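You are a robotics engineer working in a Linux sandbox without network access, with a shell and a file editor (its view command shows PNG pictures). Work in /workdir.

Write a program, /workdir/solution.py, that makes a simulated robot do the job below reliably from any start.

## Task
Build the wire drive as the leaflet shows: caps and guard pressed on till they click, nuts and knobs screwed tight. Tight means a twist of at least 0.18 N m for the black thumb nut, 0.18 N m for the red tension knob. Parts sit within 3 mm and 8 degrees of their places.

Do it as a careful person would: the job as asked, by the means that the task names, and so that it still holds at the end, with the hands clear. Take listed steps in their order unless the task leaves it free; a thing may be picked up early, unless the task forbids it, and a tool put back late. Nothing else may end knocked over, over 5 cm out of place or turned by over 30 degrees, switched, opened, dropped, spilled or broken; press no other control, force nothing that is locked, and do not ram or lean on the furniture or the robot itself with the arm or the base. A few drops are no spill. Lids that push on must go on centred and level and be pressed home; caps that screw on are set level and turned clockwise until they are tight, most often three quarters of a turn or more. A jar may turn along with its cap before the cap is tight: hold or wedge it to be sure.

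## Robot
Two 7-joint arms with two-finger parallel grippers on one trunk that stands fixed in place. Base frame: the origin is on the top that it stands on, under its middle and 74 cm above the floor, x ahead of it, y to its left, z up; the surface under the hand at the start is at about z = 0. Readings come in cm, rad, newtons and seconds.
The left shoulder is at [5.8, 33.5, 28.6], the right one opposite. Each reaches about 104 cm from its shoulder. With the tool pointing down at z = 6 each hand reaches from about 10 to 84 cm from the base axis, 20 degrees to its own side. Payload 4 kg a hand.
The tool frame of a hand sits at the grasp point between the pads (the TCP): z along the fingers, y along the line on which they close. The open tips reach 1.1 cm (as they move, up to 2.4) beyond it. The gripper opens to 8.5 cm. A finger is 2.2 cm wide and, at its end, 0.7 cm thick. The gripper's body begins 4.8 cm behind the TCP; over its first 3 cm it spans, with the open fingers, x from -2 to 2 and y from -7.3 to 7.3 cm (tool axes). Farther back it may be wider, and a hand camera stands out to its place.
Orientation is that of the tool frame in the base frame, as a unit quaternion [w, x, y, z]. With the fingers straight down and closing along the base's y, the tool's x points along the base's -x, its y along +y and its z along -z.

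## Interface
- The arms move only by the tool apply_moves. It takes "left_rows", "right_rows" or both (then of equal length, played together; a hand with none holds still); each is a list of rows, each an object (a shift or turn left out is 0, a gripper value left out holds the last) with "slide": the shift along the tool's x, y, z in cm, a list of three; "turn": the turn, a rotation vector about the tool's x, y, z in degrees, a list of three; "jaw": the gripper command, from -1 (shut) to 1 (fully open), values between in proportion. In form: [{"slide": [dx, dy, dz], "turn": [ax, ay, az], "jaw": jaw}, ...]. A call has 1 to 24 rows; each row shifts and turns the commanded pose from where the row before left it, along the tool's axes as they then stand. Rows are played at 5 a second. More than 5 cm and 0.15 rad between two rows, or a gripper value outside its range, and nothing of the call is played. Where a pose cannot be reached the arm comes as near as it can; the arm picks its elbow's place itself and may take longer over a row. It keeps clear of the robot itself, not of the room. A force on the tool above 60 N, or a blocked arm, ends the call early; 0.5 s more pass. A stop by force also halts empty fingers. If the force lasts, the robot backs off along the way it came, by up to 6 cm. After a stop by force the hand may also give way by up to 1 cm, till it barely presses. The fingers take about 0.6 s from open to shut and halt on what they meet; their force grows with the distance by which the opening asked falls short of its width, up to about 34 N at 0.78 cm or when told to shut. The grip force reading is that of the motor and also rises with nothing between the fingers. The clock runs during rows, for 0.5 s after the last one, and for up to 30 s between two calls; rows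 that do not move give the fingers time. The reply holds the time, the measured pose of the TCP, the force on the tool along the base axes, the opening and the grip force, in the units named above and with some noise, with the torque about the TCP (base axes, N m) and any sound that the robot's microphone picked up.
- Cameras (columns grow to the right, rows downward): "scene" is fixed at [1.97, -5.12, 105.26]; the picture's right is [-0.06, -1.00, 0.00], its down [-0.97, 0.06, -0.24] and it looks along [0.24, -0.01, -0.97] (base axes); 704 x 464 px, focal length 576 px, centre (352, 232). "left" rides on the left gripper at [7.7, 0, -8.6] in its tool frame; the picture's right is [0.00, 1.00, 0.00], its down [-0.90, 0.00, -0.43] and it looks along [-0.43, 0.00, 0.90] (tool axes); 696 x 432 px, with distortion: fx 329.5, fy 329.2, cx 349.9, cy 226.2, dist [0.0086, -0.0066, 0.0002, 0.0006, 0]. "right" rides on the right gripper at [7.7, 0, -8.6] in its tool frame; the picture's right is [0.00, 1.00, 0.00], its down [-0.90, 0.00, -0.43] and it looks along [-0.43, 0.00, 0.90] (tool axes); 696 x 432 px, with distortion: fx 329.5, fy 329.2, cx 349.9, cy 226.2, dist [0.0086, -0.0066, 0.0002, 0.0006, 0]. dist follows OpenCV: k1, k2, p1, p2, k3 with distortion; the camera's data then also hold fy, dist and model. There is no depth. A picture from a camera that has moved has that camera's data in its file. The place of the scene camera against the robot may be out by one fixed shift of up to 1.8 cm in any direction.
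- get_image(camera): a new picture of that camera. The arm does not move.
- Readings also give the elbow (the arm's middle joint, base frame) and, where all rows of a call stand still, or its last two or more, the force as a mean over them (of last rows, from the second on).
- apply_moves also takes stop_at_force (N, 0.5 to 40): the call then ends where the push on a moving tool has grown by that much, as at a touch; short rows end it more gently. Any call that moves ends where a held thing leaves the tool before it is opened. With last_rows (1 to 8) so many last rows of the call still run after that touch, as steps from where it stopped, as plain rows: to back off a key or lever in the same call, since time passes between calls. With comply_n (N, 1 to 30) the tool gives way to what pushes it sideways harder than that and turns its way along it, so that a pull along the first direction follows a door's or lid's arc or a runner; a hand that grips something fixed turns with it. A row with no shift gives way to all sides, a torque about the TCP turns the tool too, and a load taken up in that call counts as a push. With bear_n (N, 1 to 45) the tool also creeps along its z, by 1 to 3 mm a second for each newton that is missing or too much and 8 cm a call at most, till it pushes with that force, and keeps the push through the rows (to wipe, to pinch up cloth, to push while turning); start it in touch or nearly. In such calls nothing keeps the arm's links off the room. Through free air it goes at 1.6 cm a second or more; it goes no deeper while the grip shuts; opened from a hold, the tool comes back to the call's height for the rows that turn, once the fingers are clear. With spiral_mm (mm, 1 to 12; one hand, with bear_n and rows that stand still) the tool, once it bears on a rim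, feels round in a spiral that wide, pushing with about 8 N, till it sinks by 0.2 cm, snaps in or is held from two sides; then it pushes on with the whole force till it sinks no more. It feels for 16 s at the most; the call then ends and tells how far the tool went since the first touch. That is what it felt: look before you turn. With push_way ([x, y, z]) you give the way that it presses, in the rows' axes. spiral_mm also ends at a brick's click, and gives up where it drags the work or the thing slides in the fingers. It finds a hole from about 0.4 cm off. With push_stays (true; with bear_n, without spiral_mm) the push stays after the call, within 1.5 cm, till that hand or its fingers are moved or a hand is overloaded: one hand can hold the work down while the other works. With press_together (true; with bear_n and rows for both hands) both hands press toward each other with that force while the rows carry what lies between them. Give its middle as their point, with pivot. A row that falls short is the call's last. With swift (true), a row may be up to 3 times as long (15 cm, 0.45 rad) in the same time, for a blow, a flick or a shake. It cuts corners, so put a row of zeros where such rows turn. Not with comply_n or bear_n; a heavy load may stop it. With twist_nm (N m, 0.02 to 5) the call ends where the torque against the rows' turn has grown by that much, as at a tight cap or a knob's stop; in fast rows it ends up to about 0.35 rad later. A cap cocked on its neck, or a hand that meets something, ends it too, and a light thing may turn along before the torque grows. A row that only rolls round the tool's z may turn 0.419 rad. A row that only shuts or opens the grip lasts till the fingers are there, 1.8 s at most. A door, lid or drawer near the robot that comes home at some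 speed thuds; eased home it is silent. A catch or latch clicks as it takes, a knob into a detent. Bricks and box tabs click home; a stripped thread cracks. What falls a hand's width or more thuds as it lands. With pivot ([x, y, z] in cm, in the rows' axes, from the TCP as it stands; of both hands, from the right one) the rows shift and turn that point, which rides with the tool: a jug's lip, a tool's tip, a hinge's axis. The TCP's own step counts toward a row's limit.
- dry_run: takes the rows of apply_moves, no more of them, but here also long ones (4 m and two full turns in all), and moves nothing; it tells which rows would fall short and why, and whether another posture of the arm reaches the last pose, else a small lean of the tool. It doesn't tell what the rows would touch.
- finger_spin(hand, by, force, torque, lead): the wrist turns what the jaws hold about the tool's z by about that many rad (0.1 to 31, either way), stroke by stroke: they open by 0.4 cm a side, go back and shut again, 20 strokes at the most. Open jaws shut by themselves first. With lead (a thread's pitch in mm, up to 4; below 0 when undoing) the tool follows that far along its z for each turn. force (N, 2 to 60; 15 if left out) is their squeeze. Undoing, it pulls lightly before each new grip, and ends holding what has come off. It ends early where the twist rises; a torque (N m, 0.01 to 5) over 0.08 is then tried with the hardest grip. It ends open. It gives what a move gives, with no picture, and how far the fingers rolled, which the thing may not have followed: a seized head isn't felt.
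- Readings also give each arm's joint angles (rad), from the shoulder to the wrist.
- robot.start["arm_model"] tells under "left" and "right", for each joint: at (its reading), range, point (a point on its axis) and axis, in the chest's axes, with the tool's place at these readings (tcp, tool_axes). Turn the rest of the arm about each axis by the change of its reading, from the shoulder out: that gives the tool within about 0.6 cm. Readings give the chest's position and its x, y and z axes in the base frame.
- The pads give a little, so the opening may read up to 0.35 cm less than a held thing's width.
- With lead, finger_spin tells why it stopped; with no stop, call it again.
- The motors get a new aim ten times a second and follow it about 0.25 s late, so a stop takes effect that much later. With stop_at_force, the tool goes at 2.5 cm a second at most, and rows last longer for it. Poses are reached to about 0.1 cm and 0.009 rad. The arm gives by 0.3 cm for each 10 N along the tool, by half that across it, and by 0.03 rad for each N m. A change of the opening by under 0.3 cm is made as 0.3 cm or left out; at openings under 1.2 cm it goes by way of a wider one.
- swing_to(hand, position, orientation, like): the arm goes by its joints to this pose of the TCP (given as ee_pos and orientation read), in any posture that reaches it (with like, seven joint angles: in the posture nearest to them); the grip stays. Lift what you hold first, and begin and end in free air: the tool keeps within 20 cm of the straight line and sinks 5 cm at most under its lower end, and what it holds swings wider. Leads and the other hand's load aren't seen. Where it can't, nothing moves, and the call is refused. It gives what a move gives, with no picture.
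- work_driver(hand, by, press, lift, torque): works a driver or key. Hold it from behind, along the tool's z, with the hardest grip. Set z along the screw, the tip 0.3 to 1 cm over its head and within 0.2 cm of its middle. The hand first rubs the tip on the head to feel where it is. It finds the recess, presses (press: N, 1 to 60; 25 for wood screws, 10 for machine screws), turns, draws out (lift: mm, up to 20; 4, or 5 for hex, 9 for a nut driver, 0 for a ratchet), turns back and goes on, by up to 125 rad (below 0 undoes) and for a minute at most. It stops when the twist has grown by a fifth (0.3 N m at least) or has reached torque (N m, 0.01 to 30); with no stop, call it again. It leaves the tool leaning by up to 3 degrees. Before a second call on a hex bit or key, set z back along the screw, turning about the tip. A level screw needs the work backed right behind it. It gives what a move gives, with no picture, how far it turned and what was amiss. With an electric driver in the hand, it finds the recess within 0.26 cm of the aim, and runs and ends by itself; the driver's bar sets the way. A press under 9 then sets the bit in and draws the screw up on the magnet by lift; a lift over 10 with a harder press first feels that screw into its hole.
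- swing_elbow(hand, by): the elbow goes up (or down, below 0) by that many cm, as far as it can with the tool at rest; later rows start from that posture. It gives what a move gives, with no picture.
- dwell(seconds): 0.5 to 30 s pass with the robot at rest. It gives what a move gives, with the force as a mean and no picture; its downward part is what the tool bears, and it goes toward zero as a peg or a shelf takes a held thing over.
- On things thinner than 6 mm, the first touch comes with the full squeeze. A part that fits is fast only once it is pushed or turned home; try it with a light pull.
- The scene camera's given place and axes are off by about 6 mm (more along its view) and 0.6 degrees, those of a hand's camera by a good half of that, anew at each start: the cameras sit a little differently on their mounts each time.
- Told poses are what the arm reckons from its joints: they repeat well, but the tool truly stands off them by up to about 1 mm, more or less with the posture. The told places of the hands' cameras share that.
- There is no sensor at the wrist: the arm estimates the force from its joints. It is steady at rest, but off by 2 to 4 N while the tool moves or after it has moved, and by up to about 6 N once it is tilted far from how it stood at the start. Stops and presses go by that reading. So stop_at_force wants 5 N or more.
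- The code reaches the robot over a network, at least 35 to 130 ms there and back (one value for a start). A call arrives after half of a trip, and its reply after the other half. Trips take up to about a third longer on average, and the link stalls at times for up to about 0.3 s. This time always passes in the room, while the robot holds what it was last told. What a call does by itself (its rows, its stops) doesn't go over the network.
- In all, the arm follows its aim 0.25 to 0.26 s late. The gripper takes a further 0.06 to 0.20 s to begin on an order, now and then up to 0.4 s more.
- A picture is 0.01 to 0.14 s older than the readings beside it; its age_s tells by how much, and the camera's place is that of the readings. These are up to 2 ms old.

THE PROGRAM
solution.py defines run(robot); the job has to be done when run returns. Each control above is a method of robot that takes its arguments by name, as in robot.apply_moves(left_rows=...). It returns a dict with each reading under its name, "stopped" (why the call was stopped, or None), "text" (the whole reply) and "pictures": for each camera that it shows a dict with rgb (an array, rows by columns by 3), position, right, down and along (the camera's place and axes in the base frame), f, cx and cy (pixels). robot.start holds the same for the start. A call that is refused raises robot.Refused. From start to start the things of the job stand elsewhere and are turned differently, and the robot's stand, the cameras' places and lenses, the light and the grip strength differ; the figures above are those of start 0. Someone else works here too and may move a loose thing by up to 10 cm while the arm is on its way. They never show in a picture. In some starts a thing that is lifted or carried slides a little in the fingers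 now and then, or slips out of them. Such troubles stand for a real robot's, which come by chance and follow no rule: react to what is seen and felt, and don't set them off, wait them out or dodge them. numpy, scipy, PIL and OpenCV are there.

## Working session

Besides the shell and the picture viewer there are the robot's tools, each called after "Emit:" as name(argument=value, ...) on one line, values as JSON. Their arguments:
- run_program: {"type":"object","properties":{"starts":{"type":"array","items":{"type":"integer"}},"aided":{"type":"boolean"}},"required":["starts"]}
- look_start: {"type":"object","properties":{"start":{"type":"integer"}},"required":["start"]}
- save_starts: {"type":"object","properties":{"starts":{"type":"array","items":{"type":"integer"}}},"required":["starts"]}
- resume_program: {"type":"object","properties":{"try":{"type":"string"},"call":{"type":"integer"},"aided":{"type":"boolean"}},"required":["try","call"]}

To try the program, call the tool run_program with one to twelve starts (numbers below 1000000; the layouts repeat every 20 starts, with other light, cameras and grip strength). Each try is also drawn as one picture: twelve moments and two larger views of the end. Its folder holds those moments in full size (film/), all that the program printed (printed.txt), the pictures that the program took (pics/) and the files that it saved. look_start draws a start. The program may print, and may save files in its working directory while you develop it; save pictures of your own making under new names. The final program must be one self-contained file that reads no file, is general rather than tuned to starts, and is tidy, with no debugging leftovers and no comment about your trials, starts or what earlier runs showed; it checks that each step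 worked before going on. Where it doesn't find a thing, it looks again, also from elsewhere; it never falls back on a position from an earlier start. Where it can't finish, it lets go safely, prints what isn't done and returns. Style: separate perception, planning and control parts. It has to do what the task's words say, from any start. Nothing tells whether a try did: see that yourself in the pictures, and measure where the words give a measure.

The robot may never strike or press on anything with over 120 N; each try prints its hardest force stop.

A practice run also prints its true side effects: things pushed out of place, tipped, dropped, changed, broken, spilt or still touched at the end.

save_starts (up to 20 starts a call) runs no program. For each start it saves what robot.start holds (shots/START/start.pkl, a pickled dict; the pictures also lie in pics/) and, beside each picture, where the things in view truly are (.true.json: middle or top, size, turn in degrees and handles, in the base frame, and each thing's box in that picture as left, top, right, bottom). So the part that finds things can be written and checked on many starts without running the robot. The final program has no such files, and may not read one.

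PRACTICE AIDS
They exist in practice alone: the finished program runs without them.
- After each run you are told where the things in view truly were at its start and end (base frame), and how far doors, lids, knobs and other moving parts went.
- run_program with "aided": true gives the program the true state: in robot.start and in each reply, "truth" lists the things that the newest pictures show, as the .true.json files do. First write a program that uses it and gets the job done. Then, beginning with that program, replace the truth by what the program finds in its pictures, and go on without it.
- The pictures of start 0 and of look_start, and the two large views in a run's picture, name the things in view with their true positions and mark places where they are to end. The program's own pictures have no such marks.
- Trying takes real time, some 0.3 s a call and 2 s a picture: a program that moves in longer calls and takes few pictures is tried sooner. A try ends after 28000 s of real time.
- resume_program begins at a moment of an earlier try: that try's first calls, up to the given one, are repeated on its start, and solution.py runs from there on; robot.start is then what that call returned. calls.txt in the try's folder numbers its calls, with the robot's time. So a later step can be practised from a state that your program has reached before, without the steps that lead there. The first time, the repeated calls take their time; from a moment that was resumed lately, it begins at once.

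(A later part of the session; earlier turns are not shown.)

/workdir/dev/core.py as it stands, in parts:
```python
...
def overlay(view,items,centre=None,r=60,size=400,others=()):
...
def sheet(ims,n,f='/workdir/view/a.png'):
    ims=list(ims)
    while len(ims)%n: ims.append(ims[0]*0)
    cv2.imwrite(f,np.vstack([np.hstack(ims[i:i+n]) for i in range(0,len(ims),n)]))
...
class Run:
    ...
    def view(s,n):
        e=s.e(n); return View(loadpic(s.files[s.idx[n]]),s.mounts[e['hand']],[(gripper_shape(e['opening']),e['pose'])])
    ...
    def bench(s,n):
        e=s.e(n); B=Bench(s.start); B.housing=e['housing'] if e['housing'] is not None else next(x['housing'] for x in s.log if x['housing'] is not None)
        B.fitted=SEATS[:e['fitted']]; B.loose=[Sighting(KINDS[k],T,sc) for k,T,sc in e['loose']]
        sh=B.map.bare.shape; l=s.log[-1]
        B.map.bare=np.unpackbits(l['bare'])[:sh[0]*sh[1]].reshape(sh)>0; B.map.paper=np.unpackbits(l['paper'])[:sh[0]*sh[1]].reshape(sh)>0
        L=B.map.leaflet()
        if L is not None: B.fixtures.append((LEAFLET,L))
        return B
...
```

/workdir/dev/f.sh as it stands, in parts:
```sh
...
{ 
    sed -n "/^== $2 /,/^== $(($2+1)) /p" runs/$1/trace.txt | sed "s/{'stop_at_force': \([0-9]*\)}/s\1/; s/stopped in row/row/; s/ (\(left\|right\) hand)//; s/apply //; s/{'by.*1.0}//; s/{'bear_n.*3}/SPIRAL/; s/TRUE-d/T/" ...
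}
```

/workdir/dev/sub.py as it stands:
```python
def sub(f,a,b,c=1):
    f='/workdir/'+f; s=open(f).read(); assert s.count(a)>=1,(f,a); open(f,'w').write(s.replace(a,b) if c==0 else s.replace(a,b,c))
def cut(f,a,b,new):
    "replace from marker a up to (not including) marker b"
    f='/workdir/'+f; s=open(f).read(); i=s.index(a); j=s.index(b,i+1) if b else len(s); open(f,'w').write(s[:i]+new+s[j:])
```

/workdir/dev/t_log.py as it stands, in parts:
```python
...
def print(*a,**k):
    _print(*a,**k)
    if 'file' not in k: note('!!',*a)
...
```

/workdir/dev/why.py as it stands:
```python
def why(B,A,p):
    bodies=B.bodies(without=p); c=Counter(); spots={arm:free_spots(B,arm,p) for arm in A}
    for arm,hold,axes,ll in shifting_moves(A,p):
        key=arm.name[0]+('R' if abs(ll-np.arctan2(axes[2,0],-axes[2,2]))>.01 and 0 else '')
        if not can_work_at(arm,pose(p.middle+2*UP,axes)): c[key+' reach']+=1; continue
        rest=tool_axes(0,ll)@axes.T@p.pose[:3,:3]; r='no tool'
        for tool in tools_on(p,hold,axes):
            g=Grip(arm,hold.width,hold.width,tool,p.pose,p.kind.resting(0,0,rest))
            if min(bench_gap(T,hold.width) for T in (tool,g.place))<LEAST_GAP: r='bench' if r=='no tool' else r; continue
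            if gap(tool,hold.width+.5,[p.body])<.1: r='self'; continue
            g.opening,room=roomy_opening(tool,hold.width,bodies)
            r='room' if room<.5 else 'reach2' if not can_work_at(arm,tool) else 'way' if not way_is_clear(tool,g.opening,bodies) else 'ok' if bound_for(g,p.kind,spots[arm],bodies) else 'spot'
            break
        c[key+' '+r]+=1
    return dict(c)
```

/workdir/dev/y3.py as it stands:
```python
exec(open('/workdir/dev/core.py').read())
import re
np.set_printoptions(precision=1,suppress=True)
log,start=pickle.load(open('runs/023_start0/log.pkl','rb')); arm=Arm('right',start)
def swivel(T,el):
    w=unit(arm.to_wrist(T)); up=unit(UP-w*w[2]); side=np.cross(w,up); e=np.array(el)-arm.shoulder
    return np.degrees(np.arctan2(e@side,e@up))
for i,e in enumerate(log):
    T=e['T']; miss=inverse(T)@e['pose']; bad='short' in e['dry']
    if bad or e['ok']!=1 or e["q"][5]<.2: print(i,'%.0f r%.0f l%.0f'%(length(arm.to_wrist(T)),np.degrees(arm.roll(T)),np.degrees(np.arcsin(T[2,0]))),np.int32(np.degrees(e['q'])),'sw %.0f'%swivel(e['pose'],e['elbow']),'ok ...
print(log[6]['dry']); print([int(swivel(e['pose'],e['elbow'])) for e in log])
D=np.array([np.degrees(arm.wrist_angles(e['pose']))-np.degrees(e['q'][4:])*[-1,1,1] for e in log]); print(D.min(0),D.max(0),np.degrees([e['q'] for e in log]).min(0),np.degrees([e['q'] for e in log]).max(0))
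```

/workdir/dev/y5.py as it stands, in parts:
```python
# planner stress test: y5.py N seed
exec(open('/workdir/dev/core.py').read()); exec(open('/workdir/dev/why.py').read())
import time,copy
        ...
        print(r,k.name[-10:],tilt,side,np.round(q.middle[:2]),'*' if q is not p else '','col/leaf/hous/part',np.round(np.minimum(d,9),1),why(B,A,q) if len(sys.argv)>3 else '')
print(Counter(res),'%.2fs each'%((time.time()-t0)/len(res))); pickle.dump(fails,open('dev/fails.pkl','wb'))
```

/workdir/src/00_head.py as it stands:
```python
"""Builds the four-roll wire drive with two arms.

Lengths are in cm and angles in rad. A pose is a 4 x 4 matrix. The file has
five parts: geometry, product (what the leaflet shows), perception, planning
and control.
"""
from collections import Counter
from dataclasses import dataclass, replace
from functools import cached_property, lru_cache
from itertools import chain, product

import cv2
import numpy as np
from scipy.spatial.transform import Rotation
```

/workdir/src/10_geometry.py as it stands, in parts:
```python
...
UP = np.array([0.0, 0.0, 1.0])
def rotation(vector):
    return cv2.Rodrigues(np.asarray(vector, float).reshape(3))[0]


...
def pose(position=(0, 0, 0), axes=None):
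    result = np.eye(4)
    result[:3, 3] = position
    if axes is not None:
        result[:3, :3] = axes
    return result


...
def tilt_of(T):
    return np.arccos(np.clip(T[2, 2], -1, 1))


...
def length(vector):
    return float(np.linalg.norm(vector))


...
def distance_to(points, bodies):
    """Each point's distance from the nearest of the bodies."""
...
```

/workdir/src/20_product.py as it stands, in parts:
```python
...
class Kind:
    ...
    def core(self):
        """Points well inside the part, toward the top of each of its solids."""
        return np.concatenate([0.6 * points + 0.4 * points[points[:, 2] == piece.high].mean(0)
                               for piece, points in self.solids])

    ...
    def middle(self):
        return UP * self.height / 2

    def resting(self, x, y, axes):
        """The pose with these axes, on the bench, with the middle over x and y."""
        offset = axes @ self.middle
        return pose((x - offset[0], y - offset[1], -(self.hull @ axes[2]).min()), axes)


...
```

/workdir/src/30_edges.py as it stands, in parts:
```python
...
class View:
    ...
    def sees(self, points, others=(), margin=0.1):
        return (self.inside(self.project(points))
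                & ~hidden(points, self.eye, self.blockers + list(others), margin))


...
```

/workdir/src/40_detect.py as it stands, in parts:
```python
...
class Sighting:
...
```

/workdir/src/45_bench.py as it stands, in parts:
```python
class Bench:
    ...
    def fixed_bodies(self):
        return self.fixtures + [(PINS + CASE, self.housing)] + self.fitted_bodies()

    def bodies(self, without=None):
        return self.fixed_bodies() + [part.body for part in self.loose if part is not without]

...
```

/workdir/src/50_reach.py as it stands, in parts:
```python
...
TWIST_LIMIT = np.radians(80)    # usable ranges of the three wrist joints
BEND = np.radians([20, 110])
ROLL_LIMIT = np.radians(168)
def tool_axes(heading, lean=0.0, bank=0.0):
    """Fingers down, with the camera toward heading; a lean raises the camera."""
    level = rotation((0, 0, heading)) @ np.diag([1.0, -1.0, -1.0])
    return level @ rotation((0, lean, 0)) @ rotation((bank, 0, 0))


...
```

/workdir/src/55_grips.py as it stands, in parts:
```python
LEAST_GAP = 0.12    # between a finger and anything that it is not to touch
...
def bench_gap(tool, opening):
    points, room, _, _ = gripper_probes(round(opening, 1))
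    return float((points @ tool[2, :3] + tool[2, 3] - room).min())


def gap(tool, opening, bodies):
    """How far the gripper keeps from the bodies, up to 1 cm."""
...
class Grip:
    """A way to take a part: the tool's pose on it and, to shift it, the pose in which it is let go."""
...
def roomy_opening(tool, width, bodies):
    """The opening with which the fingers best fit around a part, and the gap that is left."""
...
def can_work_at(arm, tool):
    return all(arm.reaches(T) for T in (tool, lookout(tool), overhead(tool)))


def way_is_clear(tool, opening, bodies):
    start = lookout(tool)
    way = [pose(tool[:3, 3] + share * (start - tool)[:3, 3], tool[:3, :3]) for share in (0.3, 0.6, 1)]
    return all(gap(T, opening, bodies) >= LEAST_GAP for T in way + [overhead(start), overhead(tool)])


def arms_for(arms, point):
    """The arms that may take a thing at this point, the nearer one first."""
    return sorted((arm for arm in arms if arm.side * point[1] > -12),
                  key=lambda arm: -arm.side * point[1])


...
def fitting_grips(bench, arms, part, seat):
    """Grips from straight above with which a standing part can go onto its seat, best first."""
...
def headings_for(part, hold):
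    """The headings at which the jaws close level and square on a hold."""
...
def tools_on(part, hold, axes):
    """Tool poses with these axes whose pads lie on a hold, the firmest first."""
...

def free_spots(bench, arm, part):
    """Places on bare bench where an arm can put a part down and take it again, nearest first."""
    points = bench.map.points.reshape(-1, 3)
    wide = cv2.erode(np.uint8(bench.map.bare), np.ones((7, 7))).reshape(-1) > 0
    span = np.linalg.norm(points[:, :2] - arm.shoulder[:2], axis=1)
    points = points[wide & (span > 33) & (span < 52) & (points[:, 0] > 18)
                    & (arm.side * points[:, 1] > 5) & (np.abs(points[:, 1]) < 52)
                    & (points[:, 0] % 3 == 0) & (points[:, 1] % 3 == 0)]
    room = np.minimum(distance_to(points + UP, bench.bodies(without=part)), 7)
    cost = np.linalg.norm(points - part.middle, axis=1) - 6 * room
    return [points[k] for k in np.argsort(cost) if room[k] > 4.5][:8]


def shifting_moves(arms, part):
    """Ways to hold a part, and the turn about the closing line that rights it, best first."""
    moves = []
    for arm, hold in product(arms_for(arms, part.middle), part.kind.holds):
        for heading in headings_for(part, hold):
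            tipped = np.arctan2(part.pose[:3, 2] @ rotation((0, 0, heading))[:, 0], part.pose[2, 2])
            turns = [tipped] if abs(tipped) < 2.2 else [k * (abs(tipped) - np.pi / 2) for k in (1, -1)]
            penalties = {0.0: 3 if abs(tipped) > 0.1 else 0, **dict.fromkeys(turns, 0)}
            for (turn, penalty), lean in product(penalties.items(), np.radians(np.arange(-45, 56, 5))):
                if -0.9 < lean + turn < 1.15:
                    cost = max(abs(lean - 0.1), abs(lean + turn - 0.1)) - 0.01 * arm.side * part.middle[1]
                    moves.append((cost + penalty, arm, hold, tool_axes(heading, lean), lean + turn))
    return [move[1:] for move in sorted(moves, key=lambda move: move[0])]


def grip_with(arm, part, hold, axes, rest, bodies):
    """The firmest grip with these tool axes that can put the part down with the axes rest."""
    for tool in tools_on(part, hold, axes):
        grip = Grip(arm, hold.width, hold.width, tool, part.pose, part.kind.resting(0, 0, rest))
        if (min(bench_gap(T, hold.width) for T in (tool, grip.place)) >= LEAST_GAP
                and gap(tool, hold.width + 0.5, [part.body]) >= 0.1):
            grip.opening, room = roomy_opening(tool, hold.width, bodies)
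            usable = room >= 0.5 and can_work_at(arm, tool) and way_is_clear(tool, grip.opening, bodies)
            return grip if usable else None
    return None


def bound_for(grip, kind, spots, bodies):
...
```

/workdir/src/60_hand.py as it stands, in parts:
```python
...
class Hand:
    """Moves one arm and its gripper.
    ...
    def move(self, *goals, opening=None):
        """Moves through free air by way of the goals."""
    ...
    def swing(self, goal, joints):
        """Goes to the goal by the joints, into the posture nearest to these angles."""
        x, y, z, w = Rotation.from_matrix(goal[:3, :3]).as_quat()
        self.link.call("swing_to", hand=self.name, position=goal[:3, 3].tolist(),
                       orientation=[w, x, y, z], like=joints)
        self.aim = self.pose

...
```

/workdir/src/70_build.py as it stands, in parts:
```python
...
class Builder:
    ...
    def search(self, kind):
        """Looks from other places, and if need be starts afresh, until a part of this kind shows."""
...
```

Emit:
run_program(starts=[0])

```text
start 0: the program ran to its end; ended at 815 s after 197 calls; force stops 0; side effects: none; picture: runs/023_start0/film.png
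truly, at the start (base frame, cm): small gear middle [44.3, 19.1, 0.6], turned -116.0 degrees; blue wire guide middle [50.3, 11.9, 2.0], turned -156.0 degrees; white wire guide middle [57.4, 14.9, 2.0], turned -29.0 degrees; green wire guide middle [26.0, 30.8, 2.0], turned 59.0 degrees; large gear middle [47.4, 28.6, 0.6], turned 13.0 degrees; grooved feed roll middle [18.4, 13.3, 0.6], turned 170.0 degrees; pressure arm middle [34.8, -32.9, 1.6], turned 140.0 degrees; pressure roll middle [18.0, -28.2, 0.6], turned 27.0 degrees; large gear middle [21.3, 4.9, 0.6], turned -155.0 degrees; grooved feed roll middle [37.2, 25.9, 0.6], turned -100.0 degrees; pressure arm middle [50.2, -40.2, 1.6], turned -129.0 degrees; pressure roll middle [32.5, -23.3, 0.6], turned -129.0 degrees; gear guard middle [22.9, -37.3, 0.7], turned 101.0 degrees; black thumb nut middle [28.0, 22.0, 1.5], turned -6.0 degrees; axle cap middle [25.4, -50.1, 0.6], turned -65.0 degrees; red tension knob middle [43.6, -32.0, 1.1], turned -82.0 degrees
truly, at the end (base frame, cm): small gear middle [44.3, 19.1, 0.6], turned -116.0 degrees; blue wire guide middle [50.3, 11.9, 2.0], turned -156.0 degrees; white wire guide middle [57.4, 14.9, 2.0], turned -29.0 degrees; green wire guide middle [26.0, 30.8, 2.0], turned 59.0 degrees; large gear middle [47.4, 28.6, 0.6], turned 13.0 degrees; grooved feed roll middle [18.4, 13.3, 0.6], turned 170.0 degrees; pressure arm middle [34.8, -32.9, 1.6], turned 140.0 degrees; pressure roll middle [18.0, -28.2, 0.6], turned 27.0 degrees; grooved feed roll middle [37.2, 25.9, 0.6], turned -100.0 degrees; pressure arm middle [50.2, -40.2, 1.6], turned -129.0 degrees; pressure roll middle [32.5, -23.3, 0.6], turned -129.0 degrees; gear guard middle [22.9, -37.3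, 0.7], turned 101.0 degrees; black thumb nut middle [28.0, 22.0, 1.5], turned -6.0 degrees; axle cap middle [25.4, -50.1, 0.6], turned -65.0 degrees; red tension knob middle [43.6, -32.0, 1.1], turned -82.0 degrees; black thumb nut middle [34.4, 18.5, 1.5], turned -113.0 degrees
 [-19.  12.   0.  86.   0.  81.  19.]
 [-22.  12.  -4.  86.   1.  81.  18.]
```

```bash
cd /workdir; python3 dev/y3.py; cat runs/023_start0/printed.txt
```

```text
30 57 r-162 l59 [ 175  -33   96  144   79   62 -137] sw 39 MISS 2.8 1.77 14 
47 49 r116 l32 [-175  -65  -90  100  -85  111  141] sw -73 MISS 0.9 0.06 14 
113 27 r159 l51 [-82  48 -72 138 -22  10 100] sw 49 ok 8 

[20, 22, -50, -20, -6, 15, 10, 1, -5, -1, 55, 29, 16, 53, -14, 1, 21, 0, 8, 6, -7, 79, 9, 21, 83, 87, 4, 91, 93, 48, 38, -10, -4, -1, -19, -15, -9, 7, 6, 72, 8, 53, -41, -35, -20, -12, -58, -73, 11, 37, 62, 13, 4, 29, 2, 18, -35, 76, 68, 17, 88, 5, -30, -5, 69, 19, 73, 70, 77, 59, -43, -11, -9, -38, -7, 0, -13, -1, 2, -2, 21, -36, 1, -2, 16, 35, 2, 84, 5, 29, 82, 31, 31, 68, 72, 2, 7, 45, 21, 92, 17, 12, 92, 88, 80, 1, 1, -6, 15, 0, 34, -5, 52, 49, 23, 78, 87, -4, 6, 4, 64, 64, -39, -33, 0, -29, -21, 8, 30, -42]
[-48.9 -59.  -56.5] [ 81.3  42.  103.8] [-175.4  -89.  -149.    45.2  -85.5   10.9 -175.3] [176.5  86.8 144.1 144.4  80.  111.3 157.5]
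 [-19.  12.   0.  86.   0.  81.  19.]
 [-22.  12.  -4.  86.   1.  81.  18.]
```

```bash
cd /workdir; export OMP_NUM_THREADS=1 OPENBLAS_NUM_THREADS=1; python3 - <<'E'
exec(open('/workdir/dev/sub.py').read())
f='src/55_grips.py'
cut(f,'def free_spots(',None,'''def free_spots(bench, arm, part):
    """Places on bare bench where an arm can put a part down and take it again, best first."""
    points = bench.map.points.reshape(-1, 3)
    wide = cv2.erode(np.uint8(bench.map.bare), np.ones((7, 7))).reshape(-1) > 0
    span = np.linalg.norm(points[:, :2] - arm.shoulder[:2], axis=1)
    points = points[wide & (span > 33) & (span < 52) & (points[:, 0] > 18)
                    & (arm.side * points[:, 1] > 5) & (np.abs(points[:, 1]) < 52)
                    & (points[:, 0] % 4 == 0) & (points[:, 1] % 4 == 0)]
    room = np.minimum(distance_to(points + UP, bench.bodies(without=part)), 7)
    space = np.minimum(distance_to(points + UP, bench.fixed_bodies()), 12)
    cost = np.linalg.norm(points - part.middle, axis=1) - 6 * room - 2 * space
    return [points[k] for k in np.argsort(cost) if room[k] > 4.5][:12]


def moves_for(arms, part, righting):
    """Ways to hold a part, and the lean at which it is then let go, best first.

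    A righting move turns the part about the closing line, upright or by a
    quarter turn if it is upside down; the others carry it as it lies.
    """
    moves = []
    for arm, hold in product(arms_for(arms, part.middle), part.kind.holds):
        for heading in headings_for(part, hold):
            tipped = tipping(part, heading)
            turns = [tipped] if abs(tipped) < 2.2 else [k * (abs(tipped) - np.pi / 2) for k in (1, -1)]
            for turn, lean in product(turns if righting else [0], np.radians(np.arange(-45, 56, 5))):
                if -0.9 < lean + turn < 1.15:
                    cost = max(abs(lean - 0.1), abs(lean + turn - 0.1)) - 0.01 * arm.side * part.middle[1]
                    moves.append((cost, arm, hold, tool_axes(heading, lean), lean + turn))
    return [move[1:] for move in sorted(moves, key=lambda move: move[0])]


def tipping(part, heading):
    """The angle by which the part's axis is tipped toward a heading."""
    return np.arctan2(part.pose[:3, 2] @ (np.cos(heading), np.sin(heading), 0), part.pose[2, 2])


class Shifts:
    """Plans how to bring a part that cannot go straight to its seat to a free spot, standing."""

    def __init__(self, bench, arms, part):
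        self.arms = arms
        self.bodies = bench.bodies(without=part)
        self.spots = {arm: free_spots(bench, arm, part) for arm in arms}
        self.verdicts = {}

    def grips(self, part, righting):
        for arm, hold, axes, last_lean in moves_for(self.arms, part, righting):
            if can_work_at(arm, pose(part.middle + 2 * UP, axes)):
                rest = tool_axes(0, last_lean) @ axes.T @ part.pose[:3, :3]
                grip = self.grip_with(arm, part, hold, axes, rest)
                if grip and (grip := self.bound(grip, part.kind)):
                    yield grip

    def grip_with(self, arm, part, hold, axes, rest):
        """The firmest grip with these tool axes that can put the part down with the axes rest."""
        for tool in tools_on(part, hold, axes):
            grip = Grip(arm, hold.width, hold.width, tool, part.pose, part.kind.resting(0, 0, rest))
            if (min(bench_gap(T, hold.width) for T in (tool, grip.place)) >= LEAST_GAP
                    and gap(tool, hold.width + 0.5, [part.body]) >= 0.1):
                grip.opening, room = roomy_opening(tool, hold.width, self.bodies)
                usable = (room >= 0.5 and can_work_at(arm, tool)
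                          and way_is_clear(tool, grip.opening, self.bodies))
                return grip if usable else None
        return None

    def bound(self, grip, kind):
        """The grip with its target at the first spot where the hand has room."""
        arm, opening = grip.arm, grip.width + 2
        for (x, y, _), turn in product(self.spots[arm], np.radians([105, -105, 75, -75, 30, -30])):
            heading = np.arctan2(y - arm.shoulder[1], x - arm.shoulder[0]) + turn
            axes = rotation((0, 0, heading)) @ grip.target[:3, :3]
            bound = replace(grip, target=kind.resting(x, y, axes))
            if (can_work_at(arm, bound.place) and gap(bound.place, opening, self.bodies) > 0.8
                    and way_is_clear(bound.place, opening, self.bodies)
                    and self.leads_on(Sighting(kind, bound.target))):
                return bound
        return None

    def leads_on(self, part):
        """Whether a part that has been put down stands, or can be righted from there."""
        key = tuple(np.round(part.pose[:3, 2:], 1).ravel())
        if key not in self.verdicts:
            self.verdicts[key] = tilt_of(part.pose) < 0.1 or any(self.grips(part, True))
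        return self.verdicts[key]


def options(bench, arms, seat):
    """A part for the seat, a grip on it, and whether that leads straight to the seat; best first."""
    parts = [part for part in bench.loose if part.kind is seat.kind]
    for part in parts:
        yield from ((part, grip, True) for grip in fitting_grips(bench, arms, part, seat))
    for righting, part in product((True, False), parts):
        if not righting or tilt_of(part.pose) > 0.1:
            yield from ((part, grip, False) for grip in Shifts(bench, arms, part).grips(part, righting))


def next_grip(bench, arms, seat, failed):
    return next((option for option in options(bench, arms, seat)
                 if not any(map(option[1].resembles, failed))), None)
''')
sub('src/00_head.py','import chain, product','import product')
open('dev/why.py','w').write('''def why(B,A,p):
    S=Shifts(B,A,p); bodies=S.bodies; c=Counter()
    for arm,hold,axes,ll in moves_for(A,p,False):
        key=arm.name[0]
        if not can_work_at(arm,pose(p.middle+2*UP,axes)): c[key+' reach']+=1; continue
        rest=tool_axes(0,ll)@axes.T@p.pose[:3,:3]; r='no tool'
        for tool in tools_on(p,hold,axes):
            g=Grip(arm,hold.width,hold.width,tool,p.pose,p.kind.resting(0,0,rest))
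            if min(bench_gap(T,hold.width) for T in (tool,g.place))<LEAST_GAP: r='bench' if r=='no tool' else r; continue
            if gap(tool,hold.width+.5,[p.body])<.1: r='self'; continue
            g.opening,room=roomy_opening(tool,hold.width,bodies)
            r='room' if room<.5 else 'reach2' if not can_work_at(arm,tool) else 'way' if not way_is_clear(tool,g.opening,bodies) else 'spot'
            break
        c[key+' '+r]+=1
    return dict(c)
''')
E
(timeout 560 python3 -u dev/y5.py 250 1 w > /tmp/o1 &  timeout 560 python3 -u dev/y5.py 250 2 w > /tmp/o2; wait); cat /tmp/o1 /tmp/o2 | sed "s/col.leaf.hous.part//; s/'//g" | cut -c1-150
```

```text
-1 essure arm 115 90 [21. -0.]   [9.  9.  2.6 8.6] {r spot: 7, l spot: 4, l reach: 20, r self: 28, l self: 18, r room: 4, r way: 1, r reach: 1, r benc
-2 axle cap 0 0 [ 40. -28.] *  [9.  9.  9.  7.5] {r reach: 254, r spot: 214, r room: 12, r bench: 24}
-2 large gear 0 0 [32. 12.] *  [9.  9.  9.  6.7] {l reach: 263, l spot: 222, l room: 2, l way: 1, l bench: 16}
-1 essure arm 115 90 [ 36. -20.]   [9.  9.  0.4 0.9] {r reach: 33, r room: 1, r self: 8}
-1 essure arm 115 90 [28. -4.]   [9.  9.  4.7 5.3] {r spot: 4, r reach: 20, r self: 18, l spot: 12, l self: 27, l reach: 2, l bench: 1}
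-1 axle cap 90 0 [ 42. -24.]   [9.  9.  8.6 3.5] {r spot: 7, r reach: 30, r room: 5}
-1 wire guide 76 0 [67. 12.]   [9.  0.4 9.  9. ] {l room: 20, l reach: 22}
-2 large gear 0 0 [40. 40.] *  [9. 9. 9. 9.] {l reach: 252, l spot: 227, l room: 9, l bench: 16}
-2 ssure roll 0 0 [ 40. -36.] *  [9. 9. 9. 9.] {r reach: 257, r spot: 227, r room: 4, r bench: 16}
-2 gear guard 0 0 [ 40. -36.] *  [9. 9. 9. 9.] {r reach: 255, r spot: 229, r room: 4, r bench: 16}
-1 wire guide 90 90 [42. 39.]   [9.  9.  9.  4.6] {l reach: 20, l self: 22}
-1 essure arm 90 90 [22.  2.]   [9.  9.  1.  6.6] {l reach: 32, r room: 14, r reach: 20, l room: 10, r self: 8}
-1 essure arm 115 90 [ 43. -39.]   [9.  9.  9.  8.2] {r spot: 4, r reach: 20, r self: 18}
-2 small gear 0 0 [36. 16.] *  [9. 9. 9. 9.] {l reach: 261, l spot: 203, l room: 25, l bench: 15}
-2 large gear 0 0 [40. 40.] *  [9.  9.  9.  5.7] {l reach: 252, l spot: 233, l room: 2, l way: 1, l bench: 16}
-1 essure arm 115 90 [17.  1.]   [9.  9.  5.6 9. ] {l reach: 8, l spot: 6, r spot: 2, r reach: 20, r self: 18, l reach2: 2, r reach2: 2, l self: 23, l
-2 small gear 0 0 [40. 36.] *  [9.  9.  9.  5.8] {l reach: 257, l spot: 227, l room: 4, l bench: 16}
-2 large gear 0 0 [40. 32.] *  [9. 9. 9. 4.] {l reach: 264, l spot: 213, l room: 12, l bench: 15}
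-1 axle cap 90 0 [ 30. -16.]   [9. 9. 9. 9.] {r reach: 26, r spot: 8, r room: 8}
Counter({0: 61, 1: 49, 2: 19, -1: 10, -2: 9}) 0.45s each
-2 large gear 0 0 [36. 16.] *  [9.  9.  6.4 4.7] {l reach: 261, l spot: 180, l room: 48, l bench: 15}
-2  feed roll 0 0 [36. 48.] *  [9. 9. 9. 9.] {l reach: 268, l spot: 220, l bench: 16}
-1 essure arm 115 90 [13.  4.]   [7.4 9.  9.  9. ] {l reach: 24, l room: 6, r room: 2, r reach: 20, r self: 18, r spot: 2, l self: 11, l bench: 1}
-2  feed roll 0 0 [40. 32.] *  [9. 9. 9. 9.] {l reach: 262, l spot: 225, l room: 2, l bench: 15}
-1 axle cap 180 0 [ 21. -42.]   [9. 9. 9. 9.] {r reach: 439, r spot: 60, r room: 5}
-1 essure arm 115 90 [27.  1.]   [9.  9.  0.8 4. ] {l reach: 32, r room: 2, r spot: 10, r self: 22, l spot: 5, r reach: 8, l self: 4, l bench: 1}
-2 large gear 0 0 [40. 32.] *  [9.  9.  9.  7.5] {l reach: 264, l spot: 224, l way: 1, l bench: 15}
-2 ssure roll 0 0 [ 36. -48.] *  [9. 9. 9. 9.] {r reach: 268, r spot: 220, r bench: 16}
-1 axle cap 90 0 [ 36. -33.]   [9. 9. 9. 9.] {r reach: 24, r spot: 18}
-2 ssure roll 0 0 [ 36. -48.] *  [9.  9.  9.  5.7] {r reach: 268, r spot: 217, r room: 3, r bench: 16}
-1 essure arm 115 90 [16.  7.]   [9.  9.  7.1 9. ] {l reach: 21, r room: 3, r spot: 3, l room: 4, r self: 17, r reach: 19, l self: 16, l bench: 1}
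-2 ssure roll 0 0 [ 36. -16.] *  [9. 9. 9. 9.] {r reach: 261, r spot: 228, r bench: 15}
-2 ssure roll 0 0 [ 36. -48.] *  [9.  9.  9.  5.7] {r reach: 268, r spot: 217, r room: 3, r bench: 16}
-2 axle cap 0 0 [ 40. -28.] *  [9.  9.  9.  8.5] {r reach: 254, r spot: 214, r room: 12, r bench: 24}
-2 axle cap 0 0 [ 40. -36.] *  [9. 9. 9. 9.] {r reach: 257, r spot: 216, r room: 8, r bench: 23}
-2 gear guard 90 0 [ 40. -36.] *  [9. 9. 9. 9.] {r reach: 255, r spot: 229, r room: 4, r bench: 16}
-2  feed roll 0 0 [40. 36.] *  [9.  9.  9.  5.6] {l reach: 257, l spot: 227, l room: 4, l bench: 16}
-2 small gear 0 0 [36. 16.] *  [9.  9.  9.  3.8] {l reach: 261, l spot: 172, l room: 56, l bench: 15}
-1 nsion knob 79 0 [ 42. -11.]   [9.  9.  0.9 9. ] {r reach: 32, r room: 10, l room: 42}
-1 axle cap 90 0 [ 47. -24.]   [9.  5.3 9.  8.6] {r spot: 4, r reach: 30, r room: 8}
-2 large gear 0 0 [ 40. -32.] *  [9.  9.  5.2 4.9] {r reach: 264, r spot: 185, r room: 40, r bench: 15}
-2 large gear 0 0 [40. 32.] *  [9. 9. 9. 4.] {l reach: 264, l spot: 213, l room: 12, l bench: 15}
-1 nsion knob 79 0 [ 37. -31.]   [9.  9.  3.8 9. ] {r room: 15, r reach: 27}
-1 essure arm 115 90 [22.  2.]   [9.  9.  2.  7.4] {l spot: 6, l reach2: 2, r spot: 4, r reach: 20, l self: 27, r self: 18, l way: 1, l room: 3, l rea
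-2 large gear 0 0 [40. 32.] *  [9. 9. 9. 4.] {l reach: 264, l spot: 213, l room: 12, l bench: 15}
-2 ssure roll 0 0 [ 40. -28.] *  [9.  9.  9.  2.9] {r reach: 254, r spot: 213, r room: 21, r bench: 16}
-2 axle cap 0 0 [ 40. -28.] *  [9.  9.  9.  7.5] {r reach: 254, r spot: 214, r room: 12, r bench: 24}
-1 essure arm 115 90 [ 34. -40.]   [9.  9.  9.  3.8] {r reach2: 2, r reach: 29, r self: 11}
Counter({0: 49, 1: 39, 2: 19, -2: 18, -1: 10}) 0.73s each
```

```bash
cd /workdir; export OMP_NUM_THREADS=1 OPENBLAS_NUM_THREADS=1; sed -i 's/BEND = np.radians(\[20, 110\])/BEND = np.radians([3, 110])/' src/50_reach.py; sed -i 's/dev\/fails.pkl/dev\/fails%s.pkl/; s/fails%s.pkl'"'"'/fails%s.pkl'"'"'%sys.argv[2]/' dev/y5.py; cat > dev/stress.sh <<'E'
export OMP_NUM_THREADS=1 OPENBLAS_NUM_THREADS=1
(timeout 560 python3 -u dev/y5.py ${1:-250} 1 $2 > /tmp/o1 &  timeout 560 python3 -u dev/y5.py ${1:-250} 2 $2 > /tmp/o2; wait); cat /tmp/o1 /tmp/o2 | sed "s/col.leaf.hous.part//; s/'//g" | cut -c1-150
E
bash dev/stress.sh 250 w
```

```text
-1 essure arm 115 90 [21. -0.]   [9.  9.  2.6 8.6] {r spot: 7, l spot: 7, r self: 28, l self: 18, r room: 4, l room: 3, r way: 1, l reach: 14, r reach
-1 essure arm 115 90 [ 36. -20.]   [9.  9.  0.4 0.9] {r reach: 31, r room: 3, r self: 8}
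-1 essure arm 115 90 [28. -4.]   [9.  9.  4.7 5.3] {r spot: 10, r self: 18, l spot: 12, l self: 27, r reach2: 2, r reach: 12, l reach: 2, l bench: 1}
-1 axle cap 90 0 [ 42. -24.]   [9.  9.  8.6 3.5] {r spot: 11, r reach: 26, r room: 5}
-1 wire guide 76 0 [67. 12.]   [9.  0.4 9.  9. ] {l room: 20, l reach: 22}
-1 essure arm 90 90 [22.  2.]   [9.  9.  1.  6.6] {l room: 12, l reach: 30, r room: 22, r reach: 12, r self: 8}
-1 essure arm 115 90 [ 43. -39.]   [9.  9.  9.  8.2] {r spot: 10, r self: 18, r reach: 14}
-1 essure arm 115 90 [17.  1.]   [9.  9.  5.6 9. ] {l spot: 10, r spot: 8, l self: 25, r self: 18, r reach: 16, l room: 2, l reach: 4, l bench: 1}
-1 axle cap 90 0 [ 30. -16.]   [9. 9. 9. 9.] {r spot: 16, r reach: 18, r room: 8}
Counter({0: 84, 1: 38, 2: 17, -1: 9}) 0.45s each
-1 essure arm 115 90 [13.  4.]   [7.4 9.  9.  9. ] {l room: 9, l spot: 3, l self: 15, r room: 7, r spot: 3, r self: 18, l reach: 14, r reach: 14, l be
-1 axle cap 180 0 [ 21. -42.]   [9. 9. 9. 9.] {r reach: 435, r spot: 64, r room: 5}
-1 essure arm 115 90 [27.  1.]   [9.  9.  0.8 4. ] {l room: 1, l reach: 30, r room: 2, r spot: 10, l self: 5, r self: 22, l spot: 5, r reach: 8, l ben
-1 axle cap 90 0 [ 36. -33.]   [9. 9. 9. 9.] {r spot: 26, r reach: 16}
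-1 essure arm 115 90 [16.  7.]   [9.  9.  7.1 9. ] {l room: 8, l spot: 4, l self: 20, r room: 8, r spot: 4, r self: 17, l reach: 9, r reach: 13, l ben
-1 nsion knob 79 0 [ 42. -11.]   [9.  9.  0.9 9. ] {r reach: 30, r room: 12, l room: 42}
-1 axle cap 90 0 [ 47. -24.]   [9.  5.3 9.  8.6] {r spot: 8, r reach: 26, r room: 8}
-1 essure arm 115 90 [22.  2.]   [9.  9.  2.  7.4] {l spot: 8, r spot: 8, l self: 27, r self: 18, l way: 1, l room: 3, r way: 1, r room: 3, r reach: 1
-1 essure arm 115 90 [ 34. -40.]   [9.  9.  9.  3.8] {r spot: 6, r self: 11, r reach: 25}
Counter({0: 69, 1: 37, 2: 20, -1: 9}) 0.58s each
```

```bash
cd /workdir
sed -n '484,522p' runs/020_start17/trace.txt | grep -v ' picture ' | sed "s/apply //; s/{'by.*1.0}//; s/{'bear_n.*3}/SPIRAL/" | cut -c1-200; grep -B8 -A14 'too hard' runs/020_start25/trace.txt | grep -v ' picture ' | sed "s/apply //; s/{'by.*1.0}//; s/{'bear_n.*3}/SPIRAL/" | cut -c1-200 | head -24
```

```text
== 16 black thumb nut cpu 29
  grip ('black thumb nut [12.6   9.28  1.5 ] 0.60', 'right', 'direct', 'open 4.1', 'lean 0')
 #295 711s l 22  [43.7  46.11 33.93] h0 w3.59 F [-0.5, -0.4, 0.5] 
 #296 712s l 1  [43.98 45.99 33.97] h0 w3.59 F [-0.8, 0.9, -0.9] 
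 #297 717s r 19  [12.67  9.4  10.64] h75 w4.00 F [0.1, -0.5, 1.2] 
  seen black thumb nut [12.67  9.18  1.5 ] 0.95 [ 0.07 -0.1   0.  ] TRUE-d [ 18.33 -21.58   6.8 ] tilt 0
 #299 720s r 13 {'stop_at_force': 8} [12.75  9.2   4.15] h75 w4.00 F [0.2, -0.4, 0.0] 
 #300 721s r 1  [12.83  9.26  4.16] h75 w2.48 F [0.0, -0.1, 0.2] 
- insert
 #301 726s r 21  [ 31.14 -19.54  12.69] h0 w2.48 F [1.1, 0.5, 1.4] 
  held [-0.04  0.02 -0.  ] [-0.  0. -0.] 0.93 TRUE-d [ 0.01  7.16 -1.73] tilt 0
  housing [0.08 0.01 0.04] 0.06
 #303 727s r 1  [ 31.18 -19.56  12.14] h0 w2.48 F [-0.1, 0.6, 0.3] 
 #304 729s r 5 {'stop_at_force': 6} [ 31.19 -19.59  11.72] h0 w2.48 F [-1.3, 0.1, 0.5] stopped in row 5 (right hand): FORCE
    part at [ 3.61 -0.6   3.15]
- screw
 #305 795s finge r   [ 32.04 -20.    11.37] h140 w3.63 F [1.0, -0.3, 1.6] fingers rolled: 16.406
 #306 868s finge r   [ 31.97 -19.92  11.41] h140 w3.74 F [-0.1, 0.1, 0.3] fingers rolled: 15.708
 #307 927s finge r   [ 31.98 -20.16  11.49] h140 w3.59 F [0.7, 0.0, -0.4] fingers rolled: 12.566
 #308 986s finge r   [ 31.7  -20.14  11.68] h141 w3.59 F [0.9, 0.3, 1.3] fingers rolled: 12.566
 #309 1046s finge r   [ 31.43 -20.44  11.95] h140 w3.66 F [0.8, 0.9, 0.5] fingers rolled: 12.566
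 #310 1048s finge r   [ 31.41 -20.42  12.25] h140 w0.00 F [0.1, 0.2, 0.5] fingers rolled: 0.0 stopped: the jaws are shut, and hold nothing
!! black thumb nut: screwing was stopped (the jaws are shut, and hold nothing)
- recover
 #311 1049s r 2  [ 31.3  -20.21  18.87] h140 w0.00 F [0.4, -0.2, -0.1] 
 #312 1055s r 24  [ 30.31 -18.75  22.07] h-53 w0.00 F [0.0, 0.7, 0.5] 
 #313 1055s r 1  [ 30.31 -18.78  22.06] h-54 w0.00 F [0.0, 0.7, 0.4] 
 #315 1059s r 13  [ 29.65 -21.24  25.94] h26 w0.00 F [1.3, -0.7, 1.3] 
 #317 1062s r 13  [ 31.98 -22.35  22.03] h106 w0.00 F [0.2, 0.4, 1.1] 
 #319 1067s r 17  [ 30.97 -19.62  16.64] h0 w3.29 F [0.3, 0.3, 1.1] 
  housing [-0.06 -0.04  0.14] -0.13
  onseat [-0.   -0.01  0.27] tilt 0.9 0.30 TRUE-d [ 0.05  7.19 -0.4 ] tilt 0
 #321 1070s r 11  [ 43.98 -45.93  34.06] h0 w3.29 F [0.5, 1.6, 0.0] 
 #283 509s r 1  [ 31.19 -12.38  12.15] h-0 w2.53 F [-0.9, 1.0, 1.4] 
 #284 511s r 5 {'stop_at_force': 6} [ 31.18 -12.35  11.76] h-0 w2.53 F [-1.9, 0.7, 0.5] stopped in row 5 (right hand): FORCE
    part at [-3.64 -0.6   3.19]
 #285 528s r 3 SPIRAL [ 31.12 -12.4   11.51] h0 w2.53 F [-3.3, 1.4, 12.6] 
    part at [-3.62 -0.68  2.94]
- screw
 #286 591s finge r   [ 31.06 -12.39  11.35] h160 w3.76 F [-0.2, 2.4, 1.5] fingers rolled: 16.057
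 #287 662s finge r   [ 31.02 -12.39  11.07] h170 w3.81 F [-1.7, 1.4, 0.8] fingers rolled: 15.533
 #288 702s finge r   [ 30.96 -12.41  10.91] h-161 w3.76 F [0.2, 1.9, 0.1] fingers rolled: 5.585 stopped: it turns too hard, or the strokes slip, at about 0.27 N m
!! black thumb nut: screwing was stopped (it turns too hard, or the strokes slip, at about 0.27 N m)
- recover
 #289 703s r 2  [ 30.92 -12.46  17.45] h-161 w3.76 F [-0.1, 1.2, -1.2] 
 #290 708s r 19  [ 29.43 -11.14  22.05] h-41 w3.76 F [-1.1, 1.2, -0.2] 
 #292 711s r 13  [ 29.46 -13.68  26.01] h40 w3.76 F [-0.4, 1.0, -0.3] 
 #294 714s r 13  [ 31.96 -14.15  22.06] h119 w3.76 F [-0.6, 1.5, 2.2] 
 #296 719s r 19  [ 31.14 -12.3   16.63] h0 w3.36 F [-0.4, 1.6, 1.5] 
  housing [-0.04  0.01  0.06] 0.03
  onseat [-0.    0.01  0.07] tilt 0.6 0.88 TRUE-d [-0.06 -0.1  -0.1 ] tilt 0
 #298 724s r 23 {'stop_at_force': 6.0} [ 31.11 -12.33  11.14] h0 w3.36 F [-0.3, 2.8, 1.9] 
- screw
```

```bash
cd /workdir; python3 - <<'E'
import glob,re,numpy as np
out={'nut':[],'knob':[]}
for r in sorted(glob.glob('runs/019*')+glob.glob('runs/020*')):
    L=open(r+'/trace.txt').read().split('\n'); kind=None
    for i,l in enumerate(L):
        if l.startswith('=='): kind='nut' if 'nut' in l else 'knob' if 'knob' in l else None
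        if kind and l=='- insert':
            zs=[];last=None;sp=[]
            for m in L[i+1:]:
                if m.startswith(('!!','==')) or 'onseat' in m: break
                if 'part at' in m: zs.append(('s' if 'spiral' in prev else '')+m.split('[')[1].strip(' ]').split()[2])
                p=re.search(r'\[ *([-\d.]+) +([-\d.]+) +([-\d.]+) *\] h',m)
                if p:
                    p=np.array(p.groups(),float)
                    if 'finge' in m: sp.append((np.hypot(*(p-last)[:2]),p[2]-last[2],float(m.split('rolled: ')[1].split()[0])))
                    else: last=last if sp else p
                prev=m
            if sp: out[kind].append('%s|%.2f %.2f %.0f'%(','.join(zs),max(s[0] for s in sp),sp[-1][1],sum(s[2] for s in sp)))
for k,v in out.items(): print(k,'  '.join(sorted(v)))
E
```

```text
nut 2.85|0.13 -0.46 38  2.95|0.06 -0.44 38  2.96|0.08 -0.83 38  2.96|0.13 -0.46 38  2.97|0.09 -0.59 38  2.97|0.30 -0.38 38  2.98|0.04 -0.29 38  2.98|0.11 -0.67 38  2.98|0.17 -0.27 38  2.99|0.05 -0.63 38  2.99|0.08 -0.70 38  3.01|0.05 -0.57 38  3.01|0.13 -0.68 38  3.02|0.10 -0.46 38  3.04|0.14 -0.41 38  3.08|0.04 -0.56 38  3.09|0.09 -0.38 38  3.14|0.12 -0.35 43  3.14|0.17 -0.69 39  3.15|0.97 0.53 70  3.16|0.07 -0.50 42  3.18|0.22 -0.68 41  3.19,s2.94|0.07 -0.48 38  3.19,s2.94|0.16 -0.60 37  3.19,s2.98|0.12 -0.50 38  3.2,s2.96|0.15 -0.36 38  3.24,s2.98|0.15 -0.49 38  3.25,s2.96|0.12 -0.43 38  3.25,s2.97|0.14 -0.72 38  3.28,s3.01|0.06 -0.84 38  3.2|0.04 -0.66 43  3.|0.07 -0.88 38  3.|0.11 -0.38 38
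knob 1.46|0.05 -0.62 38  1.66|0.13 -0.64 43  1.72|0.24 -0.68 38  1.73|0.06 -0.43 38  1.74|0.06 -0.47 38  1.74|0.13 -0.44 38  1.75|0.04 -0.43 38  1.76|0.16 -0.47 38  1.76|0.16 -0.50 38  1.77|0.04 -0.50 38  1.77|0.08 -0.23 38  1.77|0.12 -0.45 38  1.77|0.13 -0.41 38  1.78|0.14 -0.38 38  1.79|0.09 -0.38 38  1.79|0.11 -0.39 38  1.79|0.11 -0.49 38  1.79|0.13 -0.45 38  1.81|0.12 -0.15 38  1.82|0.07 -0.49 38  1.83|0.03 -0.68 38  1.86|0.16 -0.67 38  1.88|0.14 -0.86 38  1.8|0.10 -0.66 38  1.8|0.13 -0.33 38  1.8|0.14 -0.26 38  2.,s1.99,1.99,s1.98,1.99,s1.98,1.98,s1.98,1.99,s1.99,1.92,s1.91,1.91,s1.94,1.94,s1.92,1.92,s1.91,1.9|0.15 -0.26 38
```

```bash
cd /workdir; cat > dev/y8.py <<'E'
exec(open('/workdir/dev/core.py').read())
ims=[]
for r,ns in (('020_start17',(314,316,318)),('020_start14',None)):
    R=Run(r)
    if ns is None: ns=[n for n in R.ns() if n>218][:3]
    for n in ns:
        v=R.view(n); ims.append(overlay(v,[],centre=R.bench(n).housing[:3,3]+([0,0,0] if '17' in r else [-3,-2,-2]),r=150,size=430)); print(r,n)
sheet(ims,3)
E
python3 dev/y8.py
```

```text
020_start17 314
020_start17 316
020_start17 318
020_start14 221
020_start14 223
020_start14 225
```

View /workdir/view/a.png

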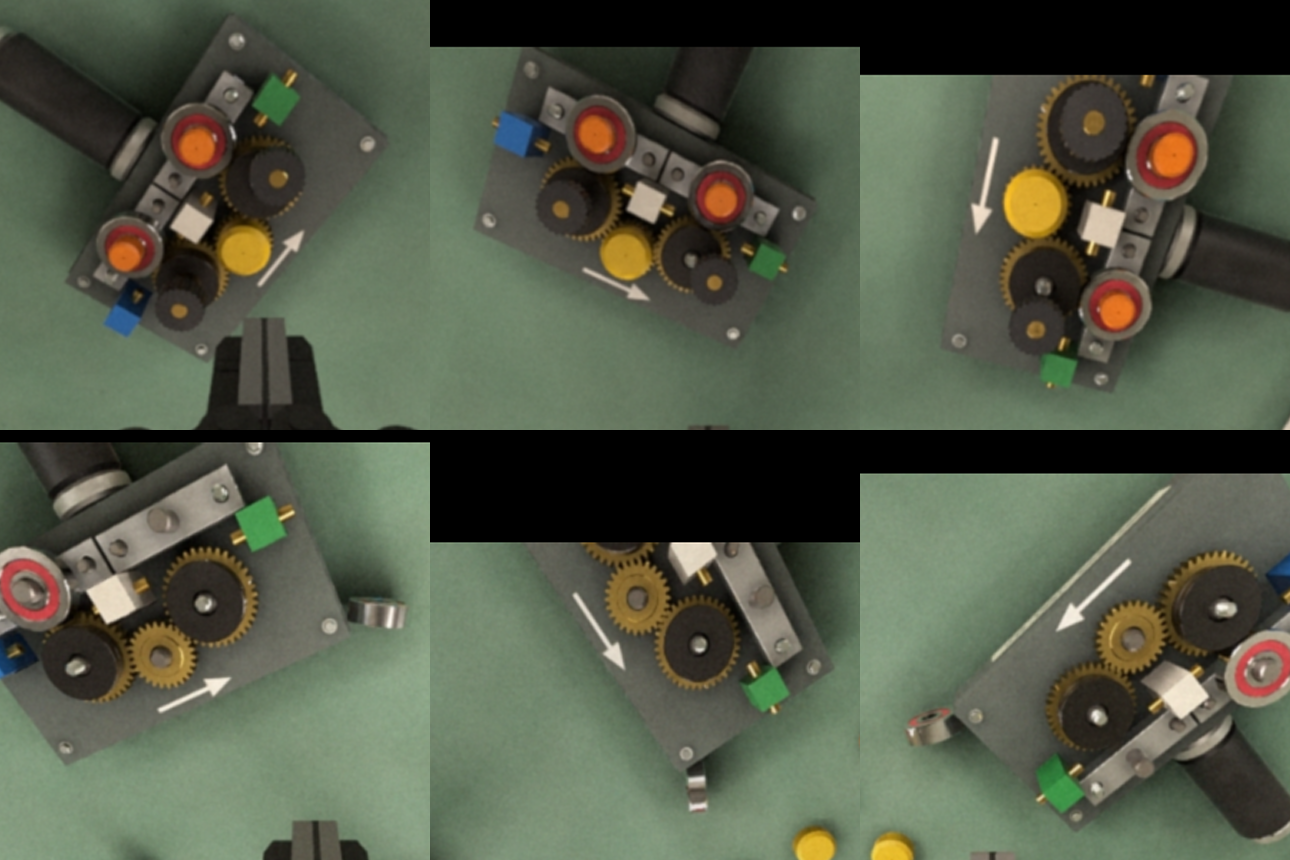

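```bash
cd /workdir; cat > dev/y8.py <<'E'
exec(open('/workdir/dev/core.py').read())
ims=[]; R=Run('020_start14'); c=np.array([26.3,-7.4,1.8])
V=[(length(R.view(n).eye-c),n) for n in R.ns() if n>218 and n<270 and R.view(n).sees(c[None])[0]]
for d,n in sorted(V)[:8]: ims.append(overlay(R.view(n),[],centre=c,r=900/d,size=240))
sheet(ims,4)
E
python3 dev/y8.py
```

```text
(no output)
```

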